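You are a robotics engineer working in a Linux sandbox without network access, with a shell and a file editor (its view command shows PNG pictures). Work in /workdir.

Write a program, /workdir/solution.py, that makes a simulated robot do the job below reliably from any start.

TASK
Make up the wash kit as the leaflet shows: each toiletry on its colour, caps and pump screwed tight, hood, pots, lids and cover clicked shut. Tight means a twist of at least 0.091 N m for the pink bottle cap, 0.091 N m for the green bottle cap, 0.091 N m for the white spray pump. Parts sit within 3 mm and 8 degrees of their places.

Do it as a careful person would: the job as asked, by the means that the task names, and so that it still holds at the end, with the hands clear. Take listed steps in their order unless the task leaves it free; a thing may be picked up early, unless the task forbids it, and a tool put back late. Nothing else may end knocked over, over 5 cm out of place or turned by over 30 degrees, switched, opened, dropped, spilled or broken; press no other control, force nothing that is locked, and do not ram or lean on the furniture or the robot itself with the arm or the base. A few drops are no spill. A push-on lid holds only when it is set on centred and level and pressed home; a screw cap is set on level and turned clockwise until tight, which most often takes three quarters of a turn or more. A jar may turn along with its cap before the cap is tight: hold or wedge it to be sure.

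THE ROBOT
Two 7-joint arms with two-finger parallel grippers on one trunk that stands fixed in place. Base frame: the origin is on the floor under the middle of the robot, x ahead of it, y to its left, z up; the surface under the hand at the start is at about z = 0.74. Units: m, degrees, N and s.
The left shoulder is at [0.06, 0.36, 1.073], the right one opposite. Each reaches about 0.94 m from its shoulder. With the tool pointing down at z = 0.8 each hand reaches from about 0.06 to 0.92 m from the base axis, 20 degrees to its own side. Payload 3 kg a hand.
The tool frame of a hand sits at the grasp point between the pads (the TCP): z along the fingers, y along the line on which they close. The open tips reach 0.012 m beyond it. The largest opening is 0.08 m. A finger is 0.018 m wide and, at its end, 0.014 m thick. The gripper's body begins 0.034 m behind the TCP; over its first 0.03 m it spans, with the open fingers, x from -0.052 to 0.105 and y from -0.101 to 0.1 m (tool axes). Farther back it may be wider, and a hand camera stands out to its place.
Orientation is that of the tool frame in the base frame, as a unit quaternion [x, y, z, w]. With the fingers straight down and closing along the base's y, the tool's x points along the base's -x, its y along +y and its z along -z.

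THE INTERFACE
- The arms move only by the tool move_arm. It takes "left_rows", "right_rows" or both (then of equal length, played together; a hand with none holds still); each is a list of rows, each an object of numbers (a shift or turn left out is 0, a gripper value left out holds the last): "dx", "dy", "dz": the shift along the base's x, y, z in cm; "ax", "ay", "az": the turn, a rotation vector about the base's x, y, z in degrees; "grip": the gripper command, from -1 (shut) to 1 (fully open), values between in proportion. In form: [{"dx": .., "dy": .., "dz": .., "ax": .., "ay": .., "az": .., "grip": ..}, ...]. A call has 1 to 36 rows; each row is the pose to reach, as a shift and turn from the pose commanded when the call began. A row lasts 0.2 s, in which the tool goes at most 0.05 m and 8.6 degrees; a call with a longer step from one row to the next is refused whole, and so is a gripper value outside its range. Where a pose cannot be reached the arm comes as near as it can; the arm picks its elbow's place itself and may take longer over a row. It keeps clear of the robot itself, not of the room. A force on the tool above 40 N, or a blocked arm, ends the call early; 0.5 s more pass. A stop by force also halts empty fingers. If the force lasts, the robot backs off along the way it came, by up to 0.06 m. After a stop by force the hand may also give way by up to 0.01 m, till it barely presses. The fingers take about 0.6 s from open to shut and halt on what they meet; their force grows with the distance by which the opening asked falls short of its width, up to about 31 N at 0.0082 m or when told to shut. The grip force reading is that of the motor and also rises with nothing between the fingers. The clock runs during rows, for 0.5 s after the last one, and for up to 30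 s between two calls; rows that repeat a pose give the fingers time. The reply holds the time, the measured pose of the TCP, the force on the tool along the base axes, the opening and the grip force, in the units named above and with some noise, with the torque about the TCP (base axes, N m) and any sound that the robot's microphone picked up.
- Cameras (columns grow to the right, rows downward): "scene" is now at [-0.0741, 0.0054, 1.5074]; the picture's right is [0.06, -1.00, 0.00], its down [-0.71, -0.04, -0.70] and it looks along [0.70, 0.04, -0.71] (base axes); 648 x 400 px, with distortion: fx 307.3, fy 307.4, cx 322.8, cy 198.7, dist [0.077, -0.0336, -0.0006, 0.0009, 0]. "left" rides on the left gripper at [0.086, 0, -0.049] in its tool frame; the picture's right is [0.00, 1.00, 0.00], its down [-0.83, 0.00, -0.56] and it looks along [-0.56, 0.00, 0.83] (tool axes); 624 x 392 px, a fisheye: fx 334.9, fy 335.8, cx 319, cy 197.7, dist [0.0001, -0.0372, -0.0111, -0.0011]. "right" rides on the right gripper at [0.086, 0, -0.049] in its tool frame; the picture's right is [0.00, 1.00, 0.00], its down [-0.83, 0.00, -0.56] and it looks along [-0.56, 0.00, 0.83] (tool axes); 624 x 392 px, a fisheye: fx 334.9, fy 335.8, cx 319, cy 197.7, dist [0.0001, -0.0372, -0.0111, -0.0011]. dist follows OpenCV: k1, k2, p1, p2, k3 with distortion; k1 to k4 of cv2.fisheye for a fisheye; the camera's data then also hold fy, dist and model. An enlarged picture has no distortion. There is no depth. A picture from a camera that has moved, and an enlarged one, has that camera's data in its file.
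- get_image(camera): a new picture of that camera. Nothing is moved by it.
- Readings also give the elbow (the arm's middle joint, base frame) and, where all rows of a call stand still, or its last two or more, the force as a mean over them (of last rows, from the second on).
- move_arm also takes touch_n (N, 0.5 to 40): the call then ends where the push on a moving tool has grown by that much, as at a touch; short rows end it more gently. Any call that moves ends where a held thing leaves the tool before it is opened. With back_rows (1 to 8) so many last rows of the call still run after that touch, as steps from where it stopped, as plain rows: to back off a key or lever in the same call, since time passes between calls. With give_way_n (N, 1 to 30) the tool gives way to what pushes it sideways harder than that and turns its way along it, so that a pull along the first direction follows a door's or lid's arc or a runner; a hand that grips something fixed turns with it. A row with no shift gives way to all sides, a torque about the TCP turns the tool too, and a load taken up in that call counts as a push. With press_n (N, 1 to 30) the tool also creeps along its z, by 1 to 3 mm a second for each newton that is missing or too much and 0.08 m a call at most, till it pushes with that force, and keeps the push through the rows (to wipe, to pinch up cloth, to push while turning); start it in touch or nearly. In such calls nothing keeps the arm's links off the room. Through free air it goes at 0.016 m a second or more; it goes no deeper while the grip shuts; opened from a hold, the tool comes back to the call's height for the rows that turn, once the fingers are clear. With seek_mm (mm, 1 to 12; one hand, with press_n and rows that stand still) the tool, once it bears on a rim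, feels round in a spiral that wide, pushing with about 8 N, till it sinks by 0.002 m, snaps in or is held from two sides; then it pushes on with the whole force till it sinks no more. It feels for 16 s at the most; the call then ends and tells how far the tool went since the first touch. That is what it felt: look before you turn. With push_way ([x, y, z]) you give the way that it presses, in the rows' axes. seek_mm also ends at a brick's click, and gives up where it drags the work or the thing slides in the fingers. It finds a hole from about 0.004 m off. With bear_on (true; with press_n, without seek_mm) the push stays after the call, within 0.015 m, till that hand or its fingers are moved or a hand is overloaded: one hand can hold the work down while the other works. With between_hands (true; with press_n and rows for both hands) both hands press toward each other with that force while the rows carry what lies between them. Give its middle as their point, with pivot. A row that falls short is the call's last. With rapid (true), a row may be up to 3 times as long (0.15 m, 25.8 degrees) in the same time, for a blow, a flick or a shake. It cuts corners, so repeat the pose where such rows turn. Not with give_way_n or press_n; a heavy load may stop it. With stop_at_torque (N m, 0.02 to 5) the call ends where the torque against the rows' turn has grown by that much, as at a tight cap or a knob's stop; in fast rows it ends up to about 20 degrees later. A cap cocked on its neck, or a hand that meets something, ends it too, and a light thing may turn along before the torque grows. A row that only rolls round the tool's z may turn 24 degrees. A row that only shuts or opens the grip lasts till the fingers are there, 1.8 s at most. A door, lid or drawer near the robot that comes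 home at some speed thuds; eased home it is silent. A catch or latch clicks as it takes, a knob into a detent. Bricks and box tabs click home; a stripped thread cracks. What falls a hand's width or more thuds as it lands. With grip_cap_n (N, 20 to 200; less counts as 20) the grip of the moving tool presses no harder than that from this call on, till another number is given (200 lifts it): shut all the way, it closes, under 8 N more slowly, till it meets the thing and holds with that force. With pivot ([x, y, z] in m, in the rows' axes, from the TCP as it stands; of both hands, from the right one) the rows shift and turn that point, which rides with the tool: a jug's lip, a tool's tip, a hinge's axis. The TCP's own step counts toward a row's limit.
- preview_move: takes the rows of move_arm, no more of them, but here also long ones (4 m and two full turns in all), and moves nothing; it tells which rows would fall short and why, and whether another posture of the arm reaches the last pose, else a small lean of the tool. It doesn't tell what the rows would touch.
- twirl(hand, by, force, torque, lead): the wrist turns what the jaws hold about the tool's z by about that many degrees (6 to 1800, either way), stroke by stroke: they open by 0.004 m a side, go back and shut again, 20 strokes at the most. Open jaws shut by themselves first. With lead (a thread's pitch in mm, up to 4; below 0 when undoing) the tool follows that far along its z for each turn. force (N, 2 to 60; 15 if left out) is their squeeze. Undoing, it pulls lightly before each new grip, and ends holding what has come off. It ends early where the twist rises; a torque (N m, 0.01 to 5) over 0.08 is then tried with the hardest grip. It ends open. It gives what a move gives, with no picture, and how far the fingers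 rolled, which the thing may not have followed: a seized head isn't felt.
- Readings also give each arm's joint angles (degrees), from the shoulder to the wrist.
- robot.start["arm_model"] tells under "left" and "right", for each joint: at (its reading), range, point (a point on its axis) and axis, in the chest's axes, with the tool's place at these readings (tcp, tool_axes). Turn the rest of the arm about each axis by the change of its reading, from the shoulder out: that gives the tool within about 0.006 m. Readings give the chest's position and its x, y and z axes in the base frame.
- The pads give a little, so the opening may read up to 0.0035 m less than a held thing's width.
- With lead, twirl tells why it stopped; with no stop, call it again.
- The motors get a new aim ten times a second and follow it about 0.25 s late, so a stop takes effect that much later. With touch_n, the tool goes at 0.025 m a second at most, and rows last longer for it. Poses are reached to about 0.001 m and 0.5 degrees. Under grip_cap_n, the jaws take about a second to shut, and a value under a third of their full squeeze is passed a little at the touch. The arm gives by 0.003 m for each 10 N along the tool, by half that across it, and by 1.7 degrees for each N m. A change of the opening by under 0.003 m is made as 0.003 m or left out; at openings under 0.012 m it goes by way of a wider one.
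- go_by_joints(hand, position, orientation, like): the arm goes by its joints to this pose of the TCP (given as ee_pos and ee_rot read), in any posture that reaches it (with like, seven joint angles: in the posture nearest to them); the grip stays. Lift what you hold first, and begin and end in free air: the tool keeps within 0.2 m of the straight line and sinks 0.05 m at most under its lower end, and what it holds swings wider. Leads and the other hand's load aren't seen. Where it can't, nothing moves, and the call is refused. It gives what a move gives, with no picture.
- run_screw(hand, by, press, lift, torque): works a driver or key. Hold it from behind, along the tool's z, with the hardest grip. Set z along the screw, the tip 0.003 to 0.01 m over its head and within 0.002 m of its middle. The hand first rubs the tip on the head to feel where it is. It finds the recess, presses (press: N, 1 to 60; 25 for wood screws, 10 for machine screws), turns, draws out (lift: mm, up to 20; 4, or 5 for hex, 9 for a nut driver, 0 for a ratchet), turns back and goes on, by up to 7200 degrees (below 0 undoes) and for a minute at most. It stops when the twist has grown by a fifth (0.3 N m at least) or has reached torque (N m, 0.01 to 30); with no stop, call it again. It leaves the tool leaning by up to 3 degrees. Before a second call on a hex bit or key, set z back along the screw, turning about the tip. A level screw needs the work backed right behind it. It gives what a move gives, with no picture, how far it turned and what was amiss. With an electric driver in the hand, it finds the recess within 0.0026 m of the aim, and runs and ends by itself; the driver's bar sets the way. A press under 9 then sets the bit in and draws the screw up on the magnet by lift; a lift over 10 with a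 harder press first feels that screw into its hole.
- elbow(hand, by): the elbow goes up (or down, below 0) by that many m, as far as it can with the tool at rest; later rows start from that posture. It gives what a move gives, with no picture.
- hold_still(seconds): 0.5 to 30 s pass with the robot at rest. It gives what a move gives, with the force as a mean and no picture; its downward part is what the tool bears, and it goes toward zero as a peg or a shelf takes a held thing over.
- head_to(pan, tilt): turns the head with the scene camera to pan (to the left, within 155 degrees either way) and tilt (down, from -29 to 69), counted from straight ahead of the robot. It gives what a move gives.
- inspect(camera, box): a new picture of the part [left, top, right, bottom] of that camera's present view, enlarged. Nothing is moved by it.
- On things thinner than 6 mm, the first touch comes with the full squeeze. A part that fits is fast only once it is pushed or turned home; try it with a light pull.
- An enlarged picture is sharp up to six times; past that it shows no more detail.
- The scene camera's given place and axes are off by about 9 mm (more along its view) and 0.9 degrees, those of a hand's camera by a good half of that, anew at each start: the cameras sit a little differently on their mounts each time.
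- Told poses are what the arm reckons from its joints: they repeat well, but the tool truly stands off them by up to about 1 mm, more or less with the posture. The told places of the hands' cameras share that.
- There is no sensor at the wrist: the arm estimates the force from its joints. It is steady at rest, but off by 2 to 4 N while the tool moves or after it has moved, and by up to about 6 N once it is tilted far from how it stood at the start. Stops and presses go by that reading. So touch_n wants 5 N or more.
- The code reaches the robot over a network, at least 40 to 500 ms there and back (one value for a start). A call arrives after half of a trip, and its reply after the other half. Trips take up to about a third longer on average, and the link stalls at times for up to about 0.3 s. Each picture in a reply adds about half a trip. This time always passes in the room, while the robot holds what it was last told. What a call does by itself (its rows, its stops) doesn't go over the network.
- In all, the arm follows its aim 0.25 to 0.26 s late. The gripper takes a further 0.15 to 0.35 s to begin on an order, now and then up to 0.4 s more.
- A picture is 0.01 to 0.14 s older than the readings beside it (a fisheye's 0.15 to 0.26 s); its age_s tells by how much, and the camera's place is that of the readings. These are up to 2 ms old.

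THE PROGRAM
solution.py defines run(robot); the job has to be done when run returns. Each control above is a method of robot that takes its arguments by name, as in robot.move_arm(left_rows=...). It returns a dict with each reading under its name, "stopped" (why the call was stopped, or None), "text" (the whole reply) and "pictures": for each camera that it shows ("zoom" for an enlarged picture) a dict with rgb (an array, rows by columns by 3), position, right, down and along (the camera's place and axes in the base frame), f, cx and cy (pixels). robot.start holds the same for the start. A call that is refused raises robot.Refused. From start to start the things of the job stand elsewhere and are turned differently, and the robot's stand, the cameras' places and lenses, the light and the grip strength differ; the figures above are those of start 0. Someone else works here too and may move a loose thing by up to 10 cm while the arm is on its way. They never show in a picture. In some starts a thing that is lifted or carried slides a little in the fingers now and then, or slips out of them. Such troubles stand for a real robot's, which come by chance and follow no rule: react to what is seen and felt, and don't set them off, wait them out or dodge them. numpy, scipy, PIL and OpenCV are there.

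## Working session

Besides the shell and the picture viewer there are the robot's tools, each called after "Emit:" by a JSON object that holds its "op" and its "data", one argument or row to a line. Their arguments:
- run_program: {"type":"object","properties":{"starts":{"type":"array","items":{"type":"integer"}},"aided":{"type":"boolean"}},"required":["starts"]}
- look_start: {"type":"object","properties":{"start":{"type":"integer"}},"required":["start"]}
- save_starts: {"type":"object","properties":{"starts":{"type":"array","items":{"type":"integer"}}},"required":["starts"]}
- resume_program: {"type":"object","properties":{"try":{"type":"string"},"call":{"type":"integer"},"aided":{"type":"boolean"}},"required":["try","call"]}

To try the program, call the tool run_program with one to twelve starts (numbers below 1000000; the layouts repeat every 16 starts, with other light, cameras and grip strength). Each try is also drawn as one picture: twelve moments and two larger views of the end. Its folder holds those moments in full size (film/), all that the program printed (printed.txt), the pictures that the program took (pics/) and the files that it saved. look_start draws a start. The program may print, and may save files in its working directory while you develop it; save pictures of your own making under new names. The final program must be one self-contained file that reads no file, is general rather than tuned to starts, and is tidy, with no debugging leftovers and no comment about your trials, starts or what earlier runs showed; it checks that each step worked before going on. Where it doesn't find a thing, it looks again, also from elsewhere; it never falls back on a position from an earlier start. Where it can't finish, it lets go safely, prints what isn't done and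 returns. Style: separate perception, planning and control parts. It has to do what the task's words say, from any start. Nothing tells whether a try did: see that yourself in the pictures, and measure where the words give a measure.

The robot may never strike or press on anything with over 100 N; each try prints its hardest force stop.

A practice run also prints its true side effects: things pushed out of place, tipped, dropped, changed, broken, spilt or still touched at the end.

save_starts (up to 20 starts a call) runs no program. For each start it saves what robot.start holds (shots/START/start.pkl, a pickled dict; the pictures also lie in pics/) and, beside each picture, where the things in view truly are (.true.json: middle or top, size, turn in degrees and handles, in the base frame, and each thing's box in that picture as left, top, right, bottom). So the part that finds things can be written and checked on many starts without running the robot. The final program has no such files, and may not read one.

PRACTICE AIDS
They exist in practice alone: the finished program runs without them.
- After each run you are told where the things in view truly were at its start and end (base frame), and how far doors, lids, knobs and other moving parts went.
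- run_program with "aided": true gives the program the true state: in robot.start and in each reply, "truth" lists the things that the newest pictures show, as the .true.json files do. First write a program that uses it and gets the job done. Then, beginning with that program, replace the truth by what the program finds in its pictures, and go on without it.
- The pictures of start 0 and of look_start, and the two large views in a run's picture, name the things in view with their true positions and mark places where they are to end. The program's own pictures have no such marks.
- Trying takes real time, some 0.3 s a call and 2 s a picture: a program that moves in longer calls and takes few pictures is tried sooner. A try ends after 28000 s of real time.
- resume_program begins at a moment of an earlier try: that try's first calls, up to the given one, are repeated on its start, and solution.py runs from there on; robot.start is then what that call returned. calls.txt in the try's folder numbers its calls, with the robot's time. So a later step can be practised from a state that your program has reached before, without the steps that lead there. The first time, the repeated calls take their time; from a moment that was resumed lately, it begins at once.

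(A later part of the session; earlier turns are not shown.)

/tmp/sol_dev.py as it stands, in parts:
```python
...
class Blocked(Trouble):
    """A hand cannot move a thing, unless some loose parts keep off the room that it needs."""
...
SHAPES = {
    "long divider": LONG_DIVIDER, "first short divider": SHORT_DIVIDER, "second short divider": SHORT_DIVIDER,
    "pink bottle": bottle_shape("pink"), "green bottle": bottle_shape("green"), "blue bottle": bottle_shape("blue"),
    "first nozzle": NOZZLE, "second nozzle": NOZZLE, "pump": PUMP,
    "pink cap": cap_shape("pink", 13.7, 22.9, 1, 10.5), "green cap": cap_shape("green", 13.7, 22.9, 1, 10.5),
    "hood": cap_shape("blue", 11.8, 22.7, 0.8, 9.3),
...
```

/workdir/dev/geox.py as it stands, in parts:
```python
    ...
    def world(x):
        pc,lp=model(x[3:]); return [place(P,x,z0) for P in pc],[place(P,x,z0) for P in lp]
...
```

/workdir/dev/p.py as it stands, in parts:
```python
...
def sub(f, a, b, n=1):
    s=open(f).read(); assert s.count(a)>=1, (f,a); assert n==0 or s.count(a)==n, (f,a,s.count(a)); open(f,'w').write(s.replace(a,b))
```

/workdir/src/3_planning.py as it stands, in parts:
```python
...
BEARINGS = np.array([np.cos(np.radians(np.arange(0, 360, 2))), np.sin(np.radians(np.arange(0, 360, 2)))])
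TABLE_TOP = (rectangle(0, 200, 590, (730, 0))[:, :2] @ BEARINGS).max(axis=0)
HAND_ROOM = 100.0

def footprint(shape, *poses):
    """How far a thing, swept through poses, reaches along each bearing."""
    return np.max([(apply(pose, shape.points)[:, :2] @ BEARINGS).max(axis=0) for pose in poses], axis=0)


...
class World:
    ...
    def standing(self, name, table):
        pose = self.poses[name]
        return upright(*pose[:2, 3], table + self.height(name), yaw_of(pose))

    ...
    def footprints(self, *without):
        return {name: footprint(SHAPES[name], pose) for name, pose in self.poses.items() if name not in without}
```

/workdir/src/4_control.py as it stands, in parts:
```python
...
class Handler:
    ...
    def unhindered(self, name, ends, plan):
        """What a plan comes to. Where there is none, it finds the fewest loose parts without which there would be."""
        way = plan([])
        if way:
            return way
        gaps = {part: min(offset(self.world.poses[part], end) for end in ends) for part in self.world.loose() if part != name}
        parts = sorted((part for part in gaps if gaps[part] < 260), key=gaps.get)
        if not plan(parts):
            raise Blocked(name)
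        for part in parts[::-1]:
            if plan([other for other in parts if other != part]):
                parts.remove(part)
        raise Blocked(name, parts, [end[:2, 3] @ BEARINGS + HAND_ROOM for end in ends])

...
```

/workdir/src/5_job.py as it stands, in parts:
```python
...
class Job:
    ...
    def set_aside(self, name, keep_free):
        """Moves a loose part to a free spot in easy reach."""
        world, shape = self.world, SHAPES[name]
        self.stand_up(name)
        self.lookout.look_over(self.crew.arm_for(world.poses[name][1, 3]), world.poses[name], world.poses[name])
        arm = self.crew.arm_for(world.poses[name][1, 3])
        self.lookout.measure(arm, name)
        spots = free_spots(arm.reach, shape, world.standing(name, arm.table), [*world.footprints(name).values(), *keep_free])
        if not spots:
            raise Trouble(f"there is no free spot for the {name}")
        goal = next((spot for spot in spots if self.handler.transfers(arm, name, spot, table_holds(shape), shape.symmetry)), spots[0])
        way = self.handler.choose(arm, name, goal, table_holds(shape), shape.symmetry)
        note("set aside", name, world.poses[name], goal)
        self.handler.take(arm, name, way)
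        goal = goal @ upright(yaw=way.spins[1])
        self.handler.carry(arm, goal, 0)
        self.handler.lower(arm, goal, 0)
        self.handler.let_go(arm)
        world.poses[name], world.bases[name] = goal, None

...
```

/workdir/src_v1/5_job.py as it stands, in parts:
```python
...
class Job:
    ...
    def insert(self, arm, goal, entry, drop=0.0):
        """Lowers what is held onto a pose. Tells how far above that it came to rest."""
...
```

```bash
cd /workdir; cat dev/p.py; cat dev/dryfall.py; cat dev/dry2.sh; cat dev/drops2.py; cat dev/devrun.py
```

```text
import re
def sub(f, a, b, n=1):
    s=open(f).read(); assert s.count(a)>=1, (f,a); assert n==0 or s.count(a)==n, (f,a,s.count(a)); open(f,'w').write(s.replace(a,b))
"""dry run in which parts fall: dryfall.py SEED"""
import sys; sys.path.insert(0,'/workdir/dev')
from dry import *
import dry as D
rng=np.random.default_rng(int(sys.argv[1]))
done=set(); names=sys.argv[2:] 
carry0=S.Handler.carry
def carry(self,arm,goal,entry):
    name=arm.grasp.name
    if name in done or name=='cover' or names and name not in names: return carry0(self,arm,goal,entry)
    done.add(name); raise Missing(name)
S.Handler.carry=carry
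def search(self,name):
    w=self.world; shape=SHAPES[name]
    for k in range(500):
        a,b=w.poses[name][:2,3],w.poses['case'][:2,3]
        p=upright(*(a+rng.random()*(b-a)+rng.normal(0,30+k/5,2)),740,rng.uniform(0,360))@resting(shape,turn('x',rng.choice(FALLS[shape].tilts)))
        if min(floor_gap(footprint(shape,p),o) for o in w.footprints(name).values())>12: break
    w.poses[name],w.bases[name]=p,FALLEN; LINES.append('FELL %s %s %.0f'%(name,fmt(p),tilt_of(p)))
S.Lookout.search=search
def examine(self,arm,name):
    w=self.world; w.poses[name],w.bases[name]=w.place_of(name,w.poses[name] if tilt_of(w.poses[name])>35 else righted(w.poses[name]),740.0); return Sighting(w.poses[name],1.0)
S.Lookout.examine=examine
co=S.Handler.close_on
def close_on(self,arm,name,way,src): arm.expect=way.hold.width; co(self,arm,name,way,src)
S.Handler.close_on=close_on
job=dry(int(sys.argv[1]))
print('\n'.join(l[:170] for l in LINES if l[0]!=' ' or any(k in l for k in ('righting','laying','passing'))))
#!/bin/bash
cd /workdir; export OMP_NUM_THREADS=1 OPENBLAS_NUM_THREADS=1
python3 dev/dry.py $1 $2 2 > /tmp/d0.txt 2>&1 & sleep 3; python3 dev/dry.py $(($1+1)) $2 2 > /tmp/d1.txt 2>&1; wait; cat /tmp/d0.txt /tmp/d1.txt | grep -v "^  \|^$" | cut -c1-220

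# ---- harness: lets parts go during the carry, as a slip would
DROP = dict(rng=None, done=set(), at={}, out=[])
_carry = Handler.carry
def carry(self, arm, goal, entry):
    name = arm.grasp.name
    if DROP['rng'] is None: DROP['rng'] = np.random.default_rng(int(abs(self.world.poses['tube'][0, 3]) * 100) + SEED)
    rng = DROP['rng']
    if name in DROP['done'] or name != DROP.get('now') or name not in DROPPING: return _carry(self, arm, goal, entry)
    DROP['done'].add(name)
    if rng.random() > DROPPING[name]: return _carry(self, arm, goal, entry)
    DROP['at'][name] = ROBOT.n
    self.lookout.watch_hold(arm)
    load = apply(arm.grasp.pose, SHAPES[name].points)
    corners = plan_carry(arm.reach, self.crew.obstacles(arm, name), arm.aim, raised(goal, entry + 20) @ inverse(arm.grasp.pose), arm.width, load)
    poses, start = [], arm.aim
    for corner in corners:
        line = [start] + (corner if isinstance(corner, list) else [corner])
        poses, start = poses + arm.reach.paced(line, 120) + line[-1:], line[-1]
    k = int(rng.integers(2, max(3, int(len(poses) * FAR))))
    while k > 30:
        arm.play(poses[:25]); poses, k = poses[25:], k - 25
    grasp, held = arm.grasp, poses[k] @ arm.grasp.pose
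    arm.grasp = None
    arm.play(poses[:k + 3], grasp.hold.width + 8, k)
    arm.grasp = grasp
    log('DROP %s row %d/%d at %s gap to case %.0f' % (name, k, len(poses), fmt(held), floor_gap(footprint(SHAPES[name], held), footprint(CASE, self.world.poses['case']))))
    raise Missing(name)
Handler.carry = carry
_pack = Job.pack
def pack(self, name):
    DROP['now'] = name
    _pack(self, name)
    if name in DROP['at']: DROP['out'].append('%s:%d' % (name, ROBOT.n - DROP['at'][name])); log('RESCUED %s' % name)
Job.pack = pack
def run(robot):
    global ROBOT
    ROBOT = Counting(robot, 0)
    if RESUME: job, first, ROBOT.n = Loader(open(RESUME, 'rb')).load()
    else: job, first = Job(ROBOT), 0
    DROP['done'] = job.__dict__.setdefault('dropped', set()); lost = job.__dict__.setdefault('lost', set()); out = DROP['out']
    for k, (step, *arguments) in enumerate(job.steps()):
        if first <= k <= LAST:
            t, names = time.process_time(), []
            if arguments:
                lost |= {n for n in arguments[0] if {FITTINGS[n].base, FITTINGS[n].mark} & lost}
                names = [n for n in arguments[0] if n not in lost]; arguments = [names]
            elif lost: break
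            try: step(*arguments)
            except Exception:
                gone = [n for n in names if n not in job.done]; lost |= set(gone)
                log(traceback.format_exc()); log('LOST %s' % gone); out.append('LOST %s %s' % (gone, traceback.format_exc().strip().split('\n')[-1][-70:]))
                if not names: break
                try:
                    if job.crew.busy.grasp: job.handler.put_back(job.crew.busy)
                    job.crew.busy.move(raised(job.crew.busy.aim, 60), speed=100)
                except Exception: log(traceback.format_exc()); break
            save(job, k + 1); log('== step %d done; resume ck%02d at call %d; t %.0f cpu %.0f' % (k, k + 1, ROBOT.n, ROBOT.t, time.process_time() - t))
    print('; '.join(out), [n for n in job.amiss if job.amiss[n]])
    try: job.withdraw()
    except Exception: log(traceback.format_exc())

# ---- development only
import pickle, time, traceback, os, io
np.set_printoptions(precision=2, suppress=True, linewidth=220)
TRUE = {"case": "grey wash case", "long divider": "long divider", "first short divider": "short divider", "second short divider": "short divider",
        "pink bottle": "pink travel bottle", "green bottle": "green travel bottle", "blue bottle": "blue spray bottle", "first nozzle": "white bottle nozzle",
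        "second nozzle": "white bottle nozzle", "pump": "white spray pump", "pink cap": "pink bottle cap", "green cap": "green bottle cap", "hood": "blue spray hood",
        "orange pot": "orange cream pot", "soap holder": "yellow soap holder", "tube": "small black tube", "soap": "small soap cake", "purple pot": "purple cream pot"}
class Counting:
    def __init__(self, robot, n): self.r, self.n, self.start, self.Refused, self.truth, self.t, self.all = robot, n, robot.start, robot.Refused, [], 0, {}
    def __getattr__(self, name):
        f = getattr(self.r, name)
        def call(**kw):
            self.n += 1
            r = f(**kw)
            self.t = r.get('time_s', self.t)
            if r.get('truth'):
                self.truth = r['truth']
                for t in self.truth:
                    if t['name'] in ('short divider', 'white bottle nozzle'): continue
                    c = 1000 * np.array(t['centre']); old = self.all.get(t['name'])
                    if old is not None and np.linalg.norm(c - old) > 6: log('      true move %s %s -> %s tilt %s yaw %s' % (t['name'], fmt(old), fmt(c), t.get('tilt'), t.get('yaw')))
                    self.all[t['name']] = c
            for l in r['text'].split('\n'):
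                if l.startswith('heard'): log('      #%d %s' % (self.n, l))
            if r.get('stopped') and 'as much as was asked' not in r['stopped'] and 'torque grew' not in r['stopped']: log('      stopped #%d %s' % (self.n, r['stopped'][:150]))
            if name == 'preview_move' and any('fall short' in k for k in r): log('      preview #%d %s' % (self.n, ' '.join(r['text'].split())[:420]))
            return r
        return call
ROBOT = None; LOG = None
def log(line):
    global LOG
    if ROBOT is None: return print(line)
    LOG = LOG or open('log.txt', 'w'); LOG.write(line + '\n'); LOG.flush()
def fmt(v):
    if isinstance(v, np.ndarray) and v.shape == (4, 4): return '(%.1f %.1f %.1f y%.1f)' % (*v[:3, 3], yaw_of(v))
    if isinstance(v, (float, np.floating)): return '%.2f' % v
    if isinstance(v, np.ndarray): return '[' + ' '.join('%.1f' % x for x in v.ravel()) + ']'
    return str(v)
def note(*a, arm=None, view=None, sighting=None, name=None, pose=None, held=None, first=False):
    if held:
        ts = [t for t in ROBOT.truth if t['name'] == TRUE.get(held)] if ROBOT else []
        if ts:
            t = min(ts, key=lambda t: np.linalg.norm(1000 * np.array(t['centre']) - arm.pose[:3, 3]))
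            c = apply(inverse(arm.pose), 1000 * np.array(t['centre']))
            if first: arm.grasp.true0 = c
            elif hasattr(arm.grasp, 'true0') and (np.linalg.norm(c - arm.grasp.true0) > 2.2 or t.get('tilt', 0) > 2): log('      TRUE SLIDE %s %s tilt %s' % (held, fmt(c - arm.grasp.true0), t.get('tilt')))
        return
    line = '#%d ' % (ROBOT.n if ROBOT else 0) + ' '.join(fmt(v) for v in a)
    if arm:
        if 'took' in line or 'pressed 8' in line: line += ' j%s m%s' % (np.rint(arm.reply[arm.side + '_joint angles'][4:]).astype(int), np.rint(arm.reach.posture(arm.pose)).astype(int))
        line += ' | w%.1f f%s %s' % (arm.width, fmt(arm.force), 'touch' if 'as much as was asked' in str(arm.stopped) else 'twist' if 'torque grew' in str(arm.stopped) else '')
    if pose is not None and ROBOT:
        ts = [t for t in ROBOT.truth if t['name'] == TRUE.get(name)]
        if ts:
            t = min(ts, key=lambda t: np.linalg.norm(1000 * np.array(t['centre'][:2]) - pose[:2, 3]))
            line += ' ERR %s %s' % (fmt(pose[:2, 3] - 1000 * np.array(t['centre'][:2])), '%.0f' % wrap(yaw_of(pose) - t['yaw'], SHAPES[name].symmetry) if SHAPES[name].symmetry else '')
    log(line)
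    if view is not None and ROBOT:
        im = view.picture['rgb'].copy()
        if sighting is not None and sighting.edges is not None:
            e = sighting.edges; m = abs(e.misfit(view, sighting.pose)) < max(.4, 1.6 / view.scale(sighting.pose[:3, 3]))
            for q, ok, s in zip(view.project(apply(sighting.pose, e.points)), m, e.strength):
                cv2.circle(im, tuple(np.rint(q).astype(int)), 2, (0, 255, 255) if ok and s > .5 else (255, 0, 0), -1)
        cv2.putText(im, '#%d' % ROBOT.n, (5, 25), 0, .8, (255, 0, 255), 2)
        cv2.imwrite('fit%04d%s.jpg' % (ROBOT.n, 'c' if name == 'case' else ''), im[..., ::-1])
class Saver(pickle.Pickler):
    def persistent_id(self, o):
        if isinstance(o, Counting): return ('robot',)
        if isinstance(o, type) and globals().get(o.__name__) is o and o.__module__ == Job.__module__: return ('class', o.__name__)
        if isinstance(o, np.ndarray) and o.ndim == 3 and o.dtype == np.uint8: return ('picture', o.shape)
class Loader(pickle.Unpickler):
    def persistent_load(self, p):
        return ROBOT if p[0] == 'robot' else globals()[p[1]] if p[0] == 'class' else np.zeros(p[1], np.uint8)
def save(job, k):
    with open('ck%02d.pkl' % k, 'wb') as f: Saver(f).dump((job, k, ROBOT.n))
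def run(robot):
    global ROBOT
    ROBOT = Counting(robot, 0)
    if RESUME: job, first, ROBOT.n = Loader(open(RESUME, 'rb')).load()
    else: job, first = Job(ROBOT), 0
    job.__dict__.setdefault('amiss', {})
    for k, (step, *arguments) in enumerate(job.steps()):
        if first <= k <= LAST:
            t = time.process_time()
            try: step(*arguments)
            except Exception:
                log(traceback.format_exc()); print('FAILED step', k, arguments[-1:], traceback.format_exc().strip().split('\n')[-1][:150]); break
            save(job, k + 1); log('== step %d done; resume ck%02d at call %d; t %.0f cpu %.0f' % (k, k + 1, ROBOT.n, ROBOT.t, time.process_time() - t))
    if 'EXTRA' in globals(): EXTRA(job)
    elif LAST > 30:
        try: job.withdraw(); print("amiss", [n for n in job.amiss if job.amiss[n]], "left", [n for n in FITTINGS if n not in job.done])
        except Exception: log(traceback.format_exc())
def angles_of(tool):
    return Rotation.from_matrix(tool[:3, :3] @ DOWN).as_euler("ZYX", degrees=True) * (1, -1, 1)
```

```bash
cd /workdir; cat dev/dry.py; head -c 1500 /tmp/d0.txt
```

```text
"""dry run of the planning on random layouts: dry.py FROM TO (below 16: the known ones)"""
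import sys; sys.path.insert(0,'/workdir/dev')
from ck import *
import sol_dev as S, time, copy
LAY=pickle.load(open('/workdir/dev/layouts.pkl','rb'))
def layout(seed):
    rng=np.random.default_rng(seed); keys=sorted(LAY)
    def leaflet(sc):
        f=sc[sc[:,2]<745]; f=f[(f[:,1]>-200)|(f[:,0]>990)]
        lines=[abs(f[:,0]-x-s*f[:,1])<6 for x in range(850,1080,2) for s in np.arange(-.4,.4,.02)]
        return f[max(lines,key=np.sum)]
    if seed in LAY:
        poses,bases,sc=copy.deepcopy(LAY[seed]); f=leaflet(sc)
        poses={n:upright(*p[:2,3],740+(BOARDS[bases[n]][n][2,3] if bases.get(n) else 0),yaw_of(p)) for n,p in poses.items()}
    else:
      while True:
        f=leaflet(LAY[rng.choice(keys)][2]); poses={}; bases={}
        prints=[(f[:,:2]@BEARINGS).max(axis=0)]
        for n in ['case','rack','stand','cover']+[n for n in SEARCH_ORDER if n not in ('rack','stand','cover')]:
            for k in range(200):
                p=LAY[rng.choice(keys)][0][n]
                p=upright(*p[:2,3]+rng.normal(0,12,2),740,yaw_of(LAY[rng.choice(keys)][0][n])+rng.normal(0,4))
                fp=footprint(SHAPES[n],p)
                if p[0,3]>545 and min(floor_gap(fp,o) for o in prints)>19: break
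            else: break
            poses[n]=p; prints.append(fp)
            for m,slot in BOARDS.get(n,{}).items(): poses[m]=p@slot; bases[m]=n
        else: break
    return poses,bases,(f[:,None]+np.linspace(0,1,25)[:,None]*LEAFLET_SLOPE).reshape(-1,3)
class Fake:
    start=pickle.load(open('/workdir/shots/0/start.pkl','rb'))
LINES=[]
S.note=lambda *a,**k: LINES.append(' '.join(fmt(v) for v in a))
def play(self,poses,opening=None,wait=0,**o):
    self.pose=self.aim=poses[-1]; self.stopped=None; self.force=np.zeros(3)
    for p in poses:
        sp,ro,be,_=self.reach.posture(p)
        if sp>718 or abs(ro)>160: LINES.append('REACH %s %.0f %.0f %.0f'%(fmt(p),sp,ro,be)); break
    if opening is not None: self.width=opening
S.Arm.play=play
def grip(self,opening):
    self.width=opening+2.5 if opening<self.width else opening; self.squeeze=10
    if getattr(self,'expect',None) and opening<self.expect: self.width=self.expect
S.Arm.grip=grip
take0=S.Handler.take
def take(self,arm,name,way,*a): arm.expect=way.hold.width; take0(self,arm,name,way,*a)
S.Handler.take=take
S.Arm.can_reach=lambda self,*c: True
S.Arm.look=lambda self,p: None
S.Arm.settle=lambda *a,**k: None
S.Lookout.sight=lambda self,arm,view,name,*a: Sighting(self.world.poses[name],1.0)
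S.Lookout.read_label=S.Lookout.look_over=S.Lookout.watch_hold=lambda *a: None
S.Lookout.lie_of=lambda self,arm,name: self.world.seat(name)
def lower(self,arm,goal,entry,rest=0,drop=0,*a,**k):
    tool=goal@inverse(arm.grasp.pose); arm.play([raised(tool,drop)]); arm.clicked=False; return tool
S.Handler.lower=lower
S.Job.check_slots=lambda *a: None
S.Handler.screw=lambda *a: None
def push(self,arm,tool,forces): arm.clicked=len(forces)>1
S.Handler.push=push
def dry(seed,verbose=False):
    LINES.clear(); job=Job(Fake()); w=job.world; w.poses,w.bases,w.scenery=layout(seed); t=time.time(); res='ok'
    for arm in job.crew.arms: arm.table=740.0
    try:
        for step,*a in job.steps()[1:]: step(*a)
        job.withdraw()
    except Exception as e:
        res='FAIL %s %r'%(a[-1:],e)
        if verbose or not isinstance(e,Trouble): traceback.print_exc()
    ev=[l[:60] for l in LINES if l.startswith(('TROUBLE','REACH'))]; moved=[l.split('(')[0][10:-1] for l in LINES if l.startswith('set aside')]
    print(seed,res,'%.0fs'%(time.time()-t),'moved',moved,[e.replace('TROUBLE there is no way to take the','B') for e in ev[:6]],flush=True)
    if verbose: print('\n'.join(l for l in LINES if 'plan' in l or l[0]!=' '))
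    return job
if __name__=='__main__':
    if len(sys.argv)==2: dry(int(sys.argv[1]),True)
    else:
        for s in range(*map(int,sys.argv[1:])): dry(s)
2 FAIL [('soap holder', 'orange pot', 'tube')] Blocked('there is no way to take the tube') 75s moved ['pink bottle', 'pink bottle', 'tube', 'tube', 'tube', 'tube', 'tube', 'tube'] ['TROUBLE the long divider is not where it was', 'B long divider', 'TROUBLE the first short divider is not where it was', 'TROUBLE the second short divider is not where it was', 'B second short divider', 'TROUBLE the green bottle is not where it was']
arrange: case (689.1 5.3 740.0 y-98.8) -> (670.0 0.0 740.0 y-90.0) rack pull 10.00
TROUBLE the long divider is not where it was
FELL long divider (814.2 136.3 741.6 y27.4) 90
  passing left pinch [27.4 -0.0 0.0] [0.0 -0.0 -45.0] [-68.5 11.4 9.6] taker [0.0 -0.0 45.0] [25.0 0.0 21.0] (550.0 0.0 740.0 y90.0)
  passing left pinch [27.4 -0.0 0.0] [0.0 -0.0 -45.0] [-68.5 11.4 9.6] taker [0.0 -0.0 45.0] [25.0 0.0 21.0] (550.0 0.0 740.0 y90.0)
  passing left pinch [27.4 -0.0 0.0] [0.0 -0.0 -45.0] [-68.5 11.4 9.6] taker [0.0 -0.0 45.0] [25.0 0.0 21.0] (550.0 0.0 740.0 y90.0)
  passing left pinch [27.4 -0.0 0.0] [0.0 -0.0 -45.0] [-68.5 11.4 9.6] taker [0.0 -0.0 45.0] [25.0 0.0 21.0] (550.0 0.0 740.0 y90.0)
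  passing left pinch [27.4 -0.0 0.0] [0.0 -0.0 -45.0] [-68.5 11.4 9.6] taker [0.0 -0.0 45.0] [25.0 0.0 21.0] (550.0 0.0 740.0 y90.0)
TROUBLE there is no way to take the long divider
set aside pink bottle (728.9 139.2 740.0 y-90.0) (660.0 140.0 740.0 y-90.0)
  passing left pinch [27.4 -0.0 0.0] [0.0 -0.0 -45.0] [-68.5 11.4 9.6] taker [0.0 -0.0 45.0] [25.0 0.0 
```

```bash
cd /workdir; python3 - <<'E'
import sys; sys.path.insert(0,'dev')
from p import sub
sub('src/4_control.py',"raise Blocked(name, parts, [end[:2, 3] @ BEARINGS + HAND_ROOM for end in ends])","raise Blocked(name, parts, [footprint(SHAPES[name], end) + HAND_ROOM for end in ends])")
sub('src/3_planning.py',"HAND_ROOM = 100.0","HAND_ROOM = 80.0")
sub('src/5_job.py',"world.standing(name, arm.table), [*world.footprints(name).values(), *keep_free])","world.standing(name, arm.table), [*world.footprints().values(), *keep_free])")
E
cat dev/ck.py; grep -n "tube" /tmp/d0.txt | cut -c1-170 | head -30
```

```text
import sys, glob, pickle, json
sys.path.insert(0,'/workdir/dev')
src=''.join(open(f).read() for f in sorted(glob.glob('/workdir/src/[0-9]*.py')))+open('/workdir/dev/devrun.py').read()
open('/tmp/sol_dev.py','w').write(src); sys.path.insert(0,'/tmp')
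from sol_dev import *
from mont import mont
from PIL import Image
def loadjob(path): return Loader(open(path,'rb')).load()[0]
def load(f):
    f=f.replace('.png','')
    p=json.load(open(f+'.json')); p={k:(np.array(v) if isinstance(v,list) else v) for k,v in p.items()}; p['rgb']=np.array(Image.open(f+'.png').convert('RGB')); return p
def draw(view,sight,im=None):
    im=view.picture['rgb'].copy() if im is None else im
    if sight is not None and sight.edges is not None:
        e=sight.edges; m=abs(e.misfit(view,sight.pose))<max(.4,1.6/view.scale(sight.pose[:3,3]))
        for q,ok,s in zip(view.project(apply(sight.pose,e.points)),m,e.strength): cv2.circle(im,tuple(np.rint(q).astype(int)),2,(0,255,255) if ok and s>.5 else (255,0,0),-1)
    return im
import re, os
def pic(run, call):
    calls=[int(l.split()[0]) for l in open(run+'/calls.txt') if l.strip().endswith('inspect')]
    fs=sorted(glob.glob(run+'/pics/*_zoom.json'),key=lambda f:int(os.path.basename(f).split('_')[0]))
    return load(fs[calls[len(calls)-len(fs):].index(call)].replace('.json',''))
def saws(run, name):
    out=[]; side='left'
    for l in open(run+'/log.txt'):
        m=re.match(r'#(\d+) +saw (.*?) \((\S+) (\S+) (\S+) y(\S+)\) (\S+)',l)
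        if m and name in m[2]: out.append((int(m[1]),m[2],upright(*map(float,m.groups()[2:6])),float(m[7])))
    return out
1:2 FAIL [('soap holder', 'orange pot', 'tube')] Blocked('there is no way to take the tube') 75s moved ['pink bottle', 'pink bottle', 'tube', 'tube', 'tube', 'tube', 'tub
40:TROUBLE the tube is not where it was
41:FELL tube (556.3 375.2 758.0 y134.1) 98
42:  righting tube left take [-135.9 26.0 0.0] put [-105.9 -72.0 0.0] tilts 98.00 0.00 [0.0 7.6 56.5] (550.0 450.0 740.0 y164.1) 0
43:TROUBLE there is no way to take the tube
44:set aside tube (550.0 450.0 740.0 y164.1) (550.0 450.0 740.0 y164.1)
45:TROUBLE there is no way to take the tube
46:set aside tube (550.0 450.0 740.0 y164.1) (550.0 450.0 740.0 y164.1)
47:TROUBLE there is no way to take the tube
48:set aside tube (550.0 450.0 740.0 y164.1) (550.0 450.0 740.0 y164.1)
49:TROUBLE there is no way to take the tube
50:set aside tube (550.0 450.0 740.0 y164.1) (550.0 450.0 740.0 y164.1)
51:TROUBLE there is no way to take the tube
52:set aside tube (550.0 450.0 740.0 y164.1) (550.0 450.0 740.0 y164.1)
53:TROUBLE there is no way to take the tube
54:set aside tube (550.0 450.0 740.0 y164.1) (550.0 450.0 740.0 y164.1)
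55:TROUBLE there is no way to take the tube
```

```bash
cd /workdir; sed -n 1,460p src/2_perception.py
```

```text
# ======================================================================================
# Perception
# ======================================================================================

TABLE_TINT = np.array([1.05, 1.0, 0.86], np.float32)
HUES = {  # hue, its tolerance, least and greatest saturation
    "pink": (340, 20, 0.22, 1.1), "soap": (0, 26, 0.10, 0.36), "green": (120, 35, 0.22, 1.1),
    "blue": (210, 22, 0.26, 1.1), "navy": (212, 26, 0.16, 1.1), "purple": (275, 30, 0.16, 1.1),
    "orange": (26, 7.5, 0.58, 1.1), "yellow": (47, 8, 0.48, 1.1),
}


def likeness(rgb, colour):
    """0 to 1: how well pixels (balanced, table brightness near 1) show a colour."""
    hsv = cv2.cvtColor(np.ascontiguousarray(rgb, np.float32), cv2.COLOR_RGB2HSV)
    hue, saturation, value = hsv[..., 0], hsv[..., 1], hsv[..., 2]
    if colour == "black":
        return ramp(value, 0.42, 0.30) * ramp(saturation * value, 0.13, 0.08)
    if colour == "white":
        return ramp(saturation, 0.155, 0.115) * ramp(value, 0.5, 0.65)
    if colour == "pale":
        return ramp(saturation, 0.3, 0.1) * ramp(value, 0.35, 0.55)
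    if colour == "paper":
        return ramp(saturation, 0.155, 0.125) * ramp(value, 0.8, 0.9)
    middle, tolerance, least, most = HUES[colour]
    like = (ramp(abs(wrap(hue - middle)), 1.2 * tolerance, 0.8 * tolerance) * ramp(value, 0.04, 0.1)
            * ramp(saturation, 0.85 * least, 1.15 * least) * ramp(saturation, most + 0.05, most - 0.05))
    return np.maximum(like, ramp(value, 0.32, 0.24) * ramp(saturation * value, 0.1, 0.06)) if colour == "navy" else like


def told_pose(picture):
    axes = np.array([picture["right"], picture["down"], picture["along"]]).T
    return make_pose(1000 * np.array(picture["position"]), Rotation.from_matrix(axes).as_matrix())


class Camera:
    """A hand's camera, with what has been learnt of its mount, lens and colour cast."""

    def __init__(self, picture, tool):
        self.lens = picture
        self.told_mount = inverse(tool) @ told_pose(picture)
        self.mount_error, self.focus, self.gain = np.eye(4), 1.0, None

    @property
    def mount(self):
        return self.told_mount @ self.mount_error

    def balance(self, rgb):
        """Learns the colour cast from a picture that is mostly table."""
        pixels = rgb.reshape(-1, 3).astype(np.float32)
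        table = pixels[(pixels.max(axis=1) < 248) & (pixels[:, 1] > 0.7 * np.median(pixels[:, 1]))
                       & (pixels[:, 2] < 0.95 * pixels[:, 1])]
        self.gain = TABLE_TINT / np.median(table / table[:, 1:2], axis=0)

    def box_round(self, tool, points):
        """The part of the fisheye picture that holds the points."""
        local = apply(inverse(tool @ self.mount), points)
        aside = np.hypot(local[:, 0], local[:, 1]) + 1e-9
        angle = np.minimum(np.arctan2(aside, local[:, 2]), 1.0)
        bent = angle * np.polyval(list(self.lens["dist"])[::-1] + [1], angle ** 2)
        pixels = local[:, :2] * (self.lens["f"] * bent / aside)[:, None] + (self.lens["cx"], self.lens["cy"])
        size = np.array(self.lens["rgb"].shape[1::-1])
        low = np.clip(pixels.min(axis=0), 0, size - 60)
        high = np.clip(np.maximum(pixels.max(axis=0), low + 60), 0, size)
        return [int(v) for v in (*low, *high)]


class View:
    """An enlarged picture, which has no distortion."""

    def __init__(self, picture, camera):
        if camera.gain is None:
            camera.balance(picture["rgb"])
        self.picture, self.camera, self.told = picture, camera, told_pose(picture)
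        image = cv2.GaussianBlur(picture["rgb"].astype(np.float32), (0, 0), 0.8) * camera.gain
        self.image = image / np.percentile(image[::4, ::4, 1], 80)
        self.size = np.array(image.shape[1::-1])
        self.centre = np.array([picture["cx"], picture["cy"]])

    @property
    def pose(self):
        return self.told @ self.camera.mount_error

    @property
    def focal(self):
        return self.picture["f"] * self.camera.focus

    def project(self, points):
        local = apply(inverse(self.pose), points)
        return self.centre + self.focal * local[..., :2] / np.maximum(local[..., 2:], 5)

    def depth(self, points):
        return apply(inverse(self.pose), points)[..., 2]

    def scale(self, point):
        """Pixels for each mm at a point."""
        return self.focal / max(self.depth(point), 5)

    def on_level(self, pixel, z):
        eye = self.pose
        ray = eye[:3, :3] @ np.r_[(np.asarray(pixel) - self.centre) / self.focal, 1]
        return eye[:3, 3] + ray * (z - eye[2, 3]) / min(ray[2], -0.05)

    def holds(self, pixels, margin=0):
        return ((pixels >= margin) & (pixels < self.size - margin)).all(axis=-1)

    def sample(self, pixels):
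        pixels = pixels.astype(np.float32)
        return cv2.remap(self.image, pixels[..., 0], pixels[..., 1], cv2.INTER_LINEAR, borderMode=cv2.BORDER_REPLICATE)

    def hidden(self, points, clutter):
        """Which of the points lie behind a cloud of other points."""
        if clutter is None or not len(points):
            return np.zeros(len(points), bool)
        cell = 2.5 * self.scale(points.mean(axis=0))
        nearest = np.full((self.size / cell).astype(int) + 1, 1e4, np.float32)
        pixels, depth = self.project(clutter), self.depth(clutter)
        seen = self.holds(pixels) & (depth > 20)
        np.minimum.at(nearest, tuple((pixels[seen] / cell).astype(int).T), depth[seen])
        nearest = cv2.morphologyEx(nearest, cv2.MORPH_OPEN, np.ones((3, 3)))
        index = (np.clip(self.project(points), 0, self.size - 1) / cell).astype(int)
        return nearest[tuple(index.T)] < self.depth(points) - 4


@dataclass
class Edges:
    """Points on a shape's outline (in its own frame), and where a picture shows them."""
    points: np.ndarray
    normals: np.ndarray
    pixels: np.ndarray
    strength: np.ndarray
    hollow: np.ndarray

    def misfit(self, view, pose):
        """How far, in mm, each point lies outside its edge in the picture."""
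        places = apply(pose, self.points)
        return ((view.project(places) - self.pixels) * self.normals).sum(axis=1) * view.depth(places) / view.focal


@dataclass
class Sighting:
    """support: the share of the expected edges that show; detail: the share that are the rims of hollows and show."""
    pose: np.ndarray
    support: float
    edges: Edges = None
    detail: float = 0.0

    @property
    def merit(self):
        return self.support + 0.5 * self.detail


def outline(view, shape, pose, clutter=None):
    """The points of a shape at which a picture should show edges, their outward normals, and what lies inside."""
    loops = []
    for k, piece in enumerate(shape.pieces + shape.frames):
        corners = piece.reshape(-1, 3)
        hull = cv2.convexHull(view.project(apply(pose, corners)).astype(np.float32), returnPoints=False)
        loops.append((corners[hull[:, 0]], shape.colour if k < len(shape.pieces) else "hollow"))
    hulls = [view.project(apply(pose, loop)).astype(np.float32) for loop, _ in loops[:len(shape.pieces)]]
    points, normals, kinds = [], [], []
    for k, (loop, kind) in enumerate(loops + shape.rims):
        length = np.linalg.norm(loop - np.roll(loop, 1, axis=0), axis=1).sum()
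        local = resample(loop, np.clip(shape.radius / 18, length / 100, length / 16))
        pixels = view.project(apply(pose, local))
        way, area = np.roll(pixels, -1, axis=0) - np.roll(pixels, 1, axis=0), cv2.contourArea(pixels.astype(np.float32), True)
        way *= np.sign(area) / (np.linalg.norm(way, axis=1)[:, None] + 1e-9)
        keep = view.holds(pixels, 4) & (k < len(loops) or area < -0.03 * cv2.arcLength(pixels.astype(np.float32), True) ** 2)
        for m, hull in enumerate(hulls if k < len(loops) else []):
            if m != k:
                keep &= [cv2.pointPolygonTest(hull, tuple(pixel), True) < -1 for pixel in pixels]
        points.append(local[keep])
        normals.append(way[keep, ::-1] * (1, -1))
        kinds += [kind] * keep.sum()
    points, normals, kinds = np.vstack(points), np.vstack(normals), np.array(kinds)
    seen = ~view.hidden(apply(pose, points), clutter)
    return points[seen], normals[seen], kinds[seen]


def edge_scores(view, pixels, normals, kinds, steps):
    """For steps along each normal: how much the picture there looks like the edge that is expected."""
    strips = view.sample(pixels[:, None] + steps[None, :, None] * normals[:, None])
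    slope = gaussian_filter1d(strips, 2, axis=1, order=1) / (uniform_filter1d(strips.max(axis=2), 9, axis=1) + 0.15)[..., None]
    scores = np.linalg.norm(slope, axis=2)
    for kind in set(kinds):
        rows = kinds == kind
        if kind == "hollow":
            scores[rows] *= slope[rows].sum(axis=2) > 0
        else:
            like = uniform_filter1d(likeness(strips[rows], "pale" if kind == "white" else kind), 5, axis=1)
            scores[rows] *= np.roll(like, 6, axis=1) * (1 - 0.7 * np.roll(like, -6, axis=1))
    scores[:, :6] = scores[:, -6:] = 0
    return np.sqrt(scores / (scores + 0.04))


def match_edges(view, shape, pose, span, clutter=None, vote=False):
    """Finds the shape's edges within span mm; with vote, round the common shift that suits most of them."""
    points, normals, kinds = outline(view, shape, pose, clutter)
    if len(points) < 12:
        return None
    pixels = view.project(apply(pose, points))
    reach = max(span * view.scale(apply(pose, shape.middle)), 2.0)
    steps = np.arange(-np.ceil(1.5 * reach) - 4, np.ceil(1.5 * reach) + 4.1, 0.5)
    scores = edge_scores(view, pixels, normals, kinds, steps)
    rows, expected = np.arange(len(points)), np.zeros(len(points))
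    if vote:
        grid = np.linspace(-reach, reach, 21)
        shifts = np.array(list(itertools.product(grid, grid)))
        broad = maximum_filter1d(scores, int(reach / 3) | 1, axis=1)
        columns = np.rint(2 * (shifts @ normals.T - steps[0])).astype(int)
        votes = (broad[rows, columns] ** 2).sum(axis=1) * (1 - 0.05 * (shifts ** 2).sum(axis=1) / reach ** 2)
        expected, reach = normals @ shifts[votes.argmax()], max(reach / 3, 2.0)
    best = (scores * np.exp(-0.5 * ((steps - expected[:, None]) / reach) ** 4)).argmax(axis=1)
    return Edges(points, normals, pixels + steps[best, None] * normals, ramp(scores[rows, best], 0.15, 0.45), kinds == "hollow")


def fit_shape(views, shape, guess, sigma, span, clutter=None, about=None):
    """Refines a pose on the edges in pictures. sigma tells how far it may shift and turn, in the frame given by about."""
    middle = apply(guess, shape.middle)
    about = guess @ upright(*shape.middle) if about is None else about
    sigma = np.array(sigma, float)
    change = np.zeros(6)

    def moved(vector):
        return about @ twist(vector) @ inverse(about) @ guess

    def misfit_at(vector):
        return np.concatenate([edges.misfit(view, moved(vector)) for view, edges in matches])

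    fine = max(0.25, *(1.0 / view.scale(middle) for view in views))
    for k, width in enumerate((span, max(span / 3, 3 * fine), 3 * fine, 2 * fine)):
        matches = [(view, edges) for view in views if (edges := match_edges(view, shape, moved(change), width, clutter, vote=k == 0))]
        if not matches:
            return Sighting(guess, 0.0)
        strength = np.concatenate([edges.strength for _, edges in matches])
        for softness in (1.0, 0.5, 0.3, 0.3):
            misfit = misfit_at(change)
            slopes = np.stack([(misfit_at(change + 0.01 * e) - misfit) / 0.01 for e in np.eye(6)], axis=1)
            weights = strength / (1 + (misfit / (softness * width)) ** 2) ** 2 * 12 * len(matches) / len(misfit) / (0.4 * fine) ** 2
            normal = slopes.T @ (slopes * weights[:, None]) + np.diag(sigma ** -2)
            change -= np.linalg.solve(normal, slopes.T @ (weights * misfit) + change / sigma ** 2)
    shown = strength * (abs(misfit_at(change)) < 1.6 * fine)
    hollow = np.concatenate([edges.hollow for _, edges in matches])
    return Sighting(moved(change), float(shown.mean()), matches[0][1], float(np.mean(shown * hollow)))


def standing(shape, shift=10.0, height=0.3):
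    """The sigma of a thing that stands on a known level. A divider may lean in its slot."""
    return shift, shift, height, 3.0 if shape in DIVIDERS else 0.05, 0.05, 10.0 if shape.period else 0.01


def silhouette(view, shape, pose, shrink):
    """A template that rewards the shape's colour inside its outline and punishes it round about."""
    hulls = [cv2.convexHull(view.project(apply(pose, piece.reshape(-1, 3))).astype(np.float32))[:, 0] * shrink
             for piece in shape.pieces]
    corner = np.floor(np.vstack(hulls).min(axis=0)) - 5
    inside = np.zeros((np.vstack(hulls).max(axis=0) - corner + 6).astype(int)[::-1], np.uint8)
    for hull in hulls:
        cv2.fillConvexPoly(inside, np.rint(16 * (hull - corner)).astype(np.int32), 1, shift=4)
    border = cv2.dilate(inside, np.ones((9, 9))) - cv2.dilate(inside, np.ones((3, 3)))
    return (inside / inside.sum() - border / border.sum()).astype(np.float32), corner


def rough_places(view, shape, level, yaws, rest=np.eye(4)):
    """Poses, best first, at which a shape that stands, or lies as rest tells, covers a patch of its colour."""
    mask = likeness(view.image, shape.colour)
    _, _, stats, centres = cv2.connectedComponentsWithStats((mask > 0.5).astype(np.uint8))
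    found = []
    for (left, top, width, height, area), centre in zip(stats[1:], centres[1:]):
        middle = view.on_level(centre, level + apply(rest, shape.middle)[2])
        extent = shape.radius * view.scale(middle)
        if area < max(12, 0.03 * extent ** 2) or view.depth(middle) > 900:
            continue
        shrink = min(1.0, max(24 / extent, 1.0 / view.scale(middle)))
        small = cv2.resize(mask, None, fx=shrink, fy=shrink, interpolation=cv2.INTER_AREA)
        options = []
        for yaw in yaws:
            pose = upright(*middle[:2], level, yaw) @ rest
            for _ in range(2):
                template, corner = silhouette(view, shape, pose, shrink)
                rim = np.array(template.shape[::-1])
                if rim.max() > 700:
                    break
                padded = cv2.copyMakeBorder(small, rim[1], rim[1], rim[0], rim[0], cv2.BORDER_CONSTANT)
                low = (np.array([left, top]) * shrink).astype(int)
                high = (np.array([left + width, top + height]) * shrink).astype(int) + 2 * rim
                response = cv2.matchTemplate(padded[low[1]:high[1], low[0]:high[0]], template, cv2.TM_CCORR)
                _, score, _, at = cv2.minMaxLoc(response)
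                anchor = apply(pose, shape.middle)
                place = view.on_level(view.project(anchor) + (low + at - rim - corner) / shrink, anchor[2])
                pose = upright(*(place - anchor)[:2]) @ pose
                if np.linalg.norm(place - anchor) < 0.3 * shape.radius:
                    options.append((score, pose))
                    break
        found += sorted(options, key=lambda option: -option[0])[:1]
    return [pose for score, pose in sorted(found, key=lambda option: -option[0]) if score > 0.3]


def detect(view, shape, level, clutter=None, most=4):
    """Sightings of a standing shape anywhere in a picture, best first."""
    yaws = np.arange(0, shape.period, 270 / shape.radius) - 90 - shape.period / 2 if shape.period else [-90]
    sightings = []
    for pose in rough_places(view, shape, level, yaws)[:most]:
        if view.holds(view.project(apply(pose, shape.corners))).mean() > 0.7:
            sightings.append(fit_shape([view], shape, pose, standing(shape), 4, clutter))
    return sorted(sightings, key=lambda sighting: -sighting.support)


def candidates(views, shape, level):
    """Distinct poses on the table, best first, at which any of the views shows a standing shape."""
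    places = []
    for sighting in sorted((s for view in views for s in detect(view, shape, level)), key=lambda s: -s.support):
        if sighting.support > 0.5 and 480 < sighting.pose[0, 3] < 1020 and all(distance(sighting.pose, p) > 5 for p in places):
            places.append(righted(sighting.pose))
    return places


def board_candidates(views, slots, level, yaws=()):
    """Poses of a board at which one of the parts in its slots is where a view shows such a part."""
    seen = {SHAPES[name]: level + slot[2, 3] for name, slot in slots.items()}
    seen = {shape: candidates(views, shape, height)[:5] for shape, height in seen.items()}
    pairs = [(slot, pose, SHAPES[name].period) for name, slot in slots.items() for pose in seen[SHAPES[name]]]
    boards = []
    for slot, pose, period in pairs:
        turns = [yaw_of(pose), yaw_of(pose) + period] if period else [
            bearing_of(other - pose) - bearing_of(other_slot - slot) for other_slot, other, _ in pairs
            if other_slot is not slot and abs(offset(other, pose) - offset(other_slot, slot)) < 5] + list(yaws)
        for board in (upright(*pose[:3, 3], yaw) @ inverse(slot) for yaw in turns):
            if all(distance(board, known) > 5 or abs(wrap(yaw_of(board) - yaw_of(known))) > 5 for known in boards):
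                boards.append(board)
    return boards


def detect_case(view, level, slack=0.3, filled=()):
    """The case, found by the pattern of its coloured dots, or of the parts in the cells that are filled."""
    dots = {}
    for colour in CELLS:
        _, _, stats, centres = cv2.connectedComponentsWithStats((likeness(view.image, colour) > 0.5).astype(np.uint8))
        places = [view.on_level(centre, level + FLOOR) for centre in centres[1:]]
        dots[colour] = [place[:2] for place, area in zip(places, stats[1:, 4]) if 200 < area / view.scale(place) ** 2 < 1200]
        if colour in filled:
            dots[colour] = [sighting.pose[:2, 3] for sighting in detect(view, SHAPES[IN_CELLS[colour]], level + FLOOR, most=2)]
    best, best_score = None, 2.7 if filled else 3.0
    for first, second in itertools.combinations(CELLS, 2):
        for a, b in itertools.product(dots[first], dots[second]):
            u, v = b - a, np.subtract(CELLS[second], CELLS[first])
            yaw = np.degrees(np.arctan2(u[1], u[0]) - np.arctan2(v[1], v[0]))
            pose = upright(*(a + b) / 2, level, yaw) @ upright(*-np.add(CELLS[first], CELLS[second]) / 2)
            score = sum(max([ramp(np.linalg.norm(apply(pose, (*cell, 0))[:2] - dot), 15, 3) for dot in dots[colour]] + [0])
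                        for colour, cell in CELLS.items())
            if score > best_score:
                best, best_score = pose, score
    if best is None:
        return None
    walls = apply(best, CASE.points)
    sigma = (10, 10, slack, 0.1 * slack, 0.1 * slack, 5)
    rough = fit_shape([view], CASE, best, sigma, 8, walls)
    return fit_shape([view], CASE, rough.pose, sigma, 2, apply(rough.pose, CASE.points))


def calibrate(camera, sightings, level, slack):
    """Adjusts a camera's mount and focus so that its views of the case agree. Returns the case's pose and the rest error."""
    first = sightings[0][1].pose

    def misfits(values):
        camera.mount_error, camera.focus = twist(values[:6]), 1 + values[6] / 100
        case = upright(values[7], values[8], level + slack * values[9], values[10])
        return np.concatenate([s.edges.misfit(view, case) * s.edges.strength for view, s in sightings] + [values[[6, 9]]])

    values = np.r_[np.zeros(7), first[:2, 3], 0, yaw_of(first)]
    for softness in (3.0, 0.5, 0.2):
        values = least_squares(misfits, values, loss="soft_l1", f_scale=softness).x
    error = float(np.median(abs(misfits(values))))
    return upright(values[7], values[8], level + slack * values[9], values[10]), error


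def showing(views, shape, pose, clutter, share=0.75):
    """The views that have most of a shape in plain sight."""
    corners = apply(pose, shape.corners)
    return [view for view in views if (view.holds(view.project(corners)) & ~view.hidden(corners, clutter)).mean() > share]


def confirm(views, shape, pose, clutter):
    """A pose as all the views that show it agree on it, and how well they bear it out."""
    sightings = [fit_shape([view], shape, pose, standing(shape, 2), 3, clutter) for view in showing(views, shape, pose, clutter)]
    if not sightings:
        return Sighting(pose, 0.0)
    best, count = max(sightings, key=lambda sighting: sighting.support), len(sightings)
    return Sighting(best.pose, (sum(s.support for s in sightings) + 0.3) / (count + 0.5), detail=sum(s.detail for s in sightings) / count)


def by_notches(views, shape, pose):
    """A divider's pose, turned over if its notches show on the other edge."""
    def contrast(way):
        patch = np.array(list(itertools.product((-1.5, 0, 1.5), (-1, 1), (-3, 0, 3))))
        notches = apply(way, np.array(NOTCHES[shape])[:, None] + patch)
        plate = apply(way, np.array(NOTCHES[shape])[:, None] + patch + (9, 0, 0))
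        return sum(abs(view.sample(view.project(notches)) - view.sample(view.project(plate))).mean() for view in views)

    return max(pose, pose @ make_pose(2 * shape.middle, turn("x", 180)), key=contrast)


def detect_fallen(views, shape, level, clutter, guesses):
    """Sightings, each in two views or more, of a shape that may lie in any way and on anything."""
    def fit(among, pose, span):
        own_axis = 8.0 if shape.period else 0.01
        return fit_shape(among, whole, pose, (12, 12, 12, 10, 10, own_axis), span, clutter)

    whole, seeds = uncovered(shape), []
    for view, tilt in itertools.product(views, (0, *FALLS[shape].tilts)):
        yaws = np.arange(0, 360 if tilt % 180 else shape.period or 1, 400 / whole.radius)
        for pose in rough_places(view, whole, level, yaws, resting(whole, turn("x", tilt)))[:3]:
            flip = upright(*apply(pose, whole.middle), 180) @ upright(*-apply(pose, whole.middle))
            seeds += [fit([view], way, 4) for way in (pose, flip @ pose)[:1 + bool(tilt % 180)]]
    sightings = []
    for pose in guesses + [seed.pose for seed in sorted(seeds, key=lambda seed: -seed.merit)[:14] if seed.support > 0.45]:
        among = showing(views, whole, pose, clutter, 0.55)
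        if len(among) > 1:
            sighting = fit(among, fit(among, pose, 8).pose, 2)
            if shape in DIVIDERS and tilt_of(sighting.pose) > 25:
                sighting.pose = by_notches(among, shape, sighting.pose)
            sightings.append(replace(sighting, support=(len(among) * sighting.support + 0.3) / (len(among) + 0.5)))
    return [s for s in sightings if -3 < apply(s.pose, shape.points)[:, 2].min() - level < 100]


def leaflet_points(views, level):
    """Points on the leaflet, which leans back behind the work: a large patch of paper white with a straight foot."""
    feet = {}
    for view in views:
        _, labels, stats, _ = cv2.connectedComponentsWithStats((likeness(view.image, "paper")[::4, ::4] > 0.5).astype(np.uint8))
        for label in np.flatnonzero(stats[1:, 4] > 250) + 1:
            places = np.array([view.on_level(4 * pixel[::-1], level) for pixel in np.argwhere(labels == label)])
            if places[:, 0].min() > 800:
                for x, y, _ in places:
                    feet[round(y / 10)] = min(feet.get(round(y / 10), x), x)
    feet = np.array([(x, 10 * k, level) for k, x in feet.items() if x < 1080]).reshape(-1, 3)
    lines = [abs(feet[:, 0] - x - slope * feet[:, 1]) < 6 for x in range(850, 1080, 2) for slope in np.arange(-0.4, 0.4, 0.02)]
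    return (feet[max(lines, key=np.sum), None] + np.linspace(0, 1, 25)[:, None] * LEAFLET_SLOPE).reshape(-1, 3)


def label_yaw(view, pose, clutter):
    """The yaw of a bottle, from the edges of its label; None if neither shows."""
    angles = np.arange(0, 360, 2.0)
    around = np.c_[np.cos(np.radians(angles)), np.sin(np.radians(angles)), 0 * angles]
    foot = pose[:3, 3]
    points = foot + 20 * around[None] + np.arange(26, 50, 2)[:, None, None] * (0, 0, 1)
    toward = view.pose[:3, 3] - foot
    facing = around[:, :2] @ toward[:2] / np.linalg.norm(toward[:2]) > 0.4
    free = facing & ~view.hidden(points.reshape(-1, 3), clutter).reshape(points.shape[:2]) & view.holds(view.project(points))
    saturation = cv2.cvtColor(view.sample(view.project(points)), cv2.COLOR_RGB2HSV)[..., 1]
    seen = free.sum(axis=0) >= 4
    white = ramp((ramp(saturation, 0.3, 0.2) * free).sum(axis=0) / np.maximum(free.sum(axis=0), 1), 0.15, 0.45)
    if not 4 < white[seen].sum() < seen.sum() - 3:
        return None
    errors = [abs((abs(wrap(angles - centre)) < 52) - white)[seen].sum() for centre in np.arange(360)]
    return wrap(np.argmin(gaussian_filter1d(errors, 1.5, mode="wrap")) + 90.0)
```

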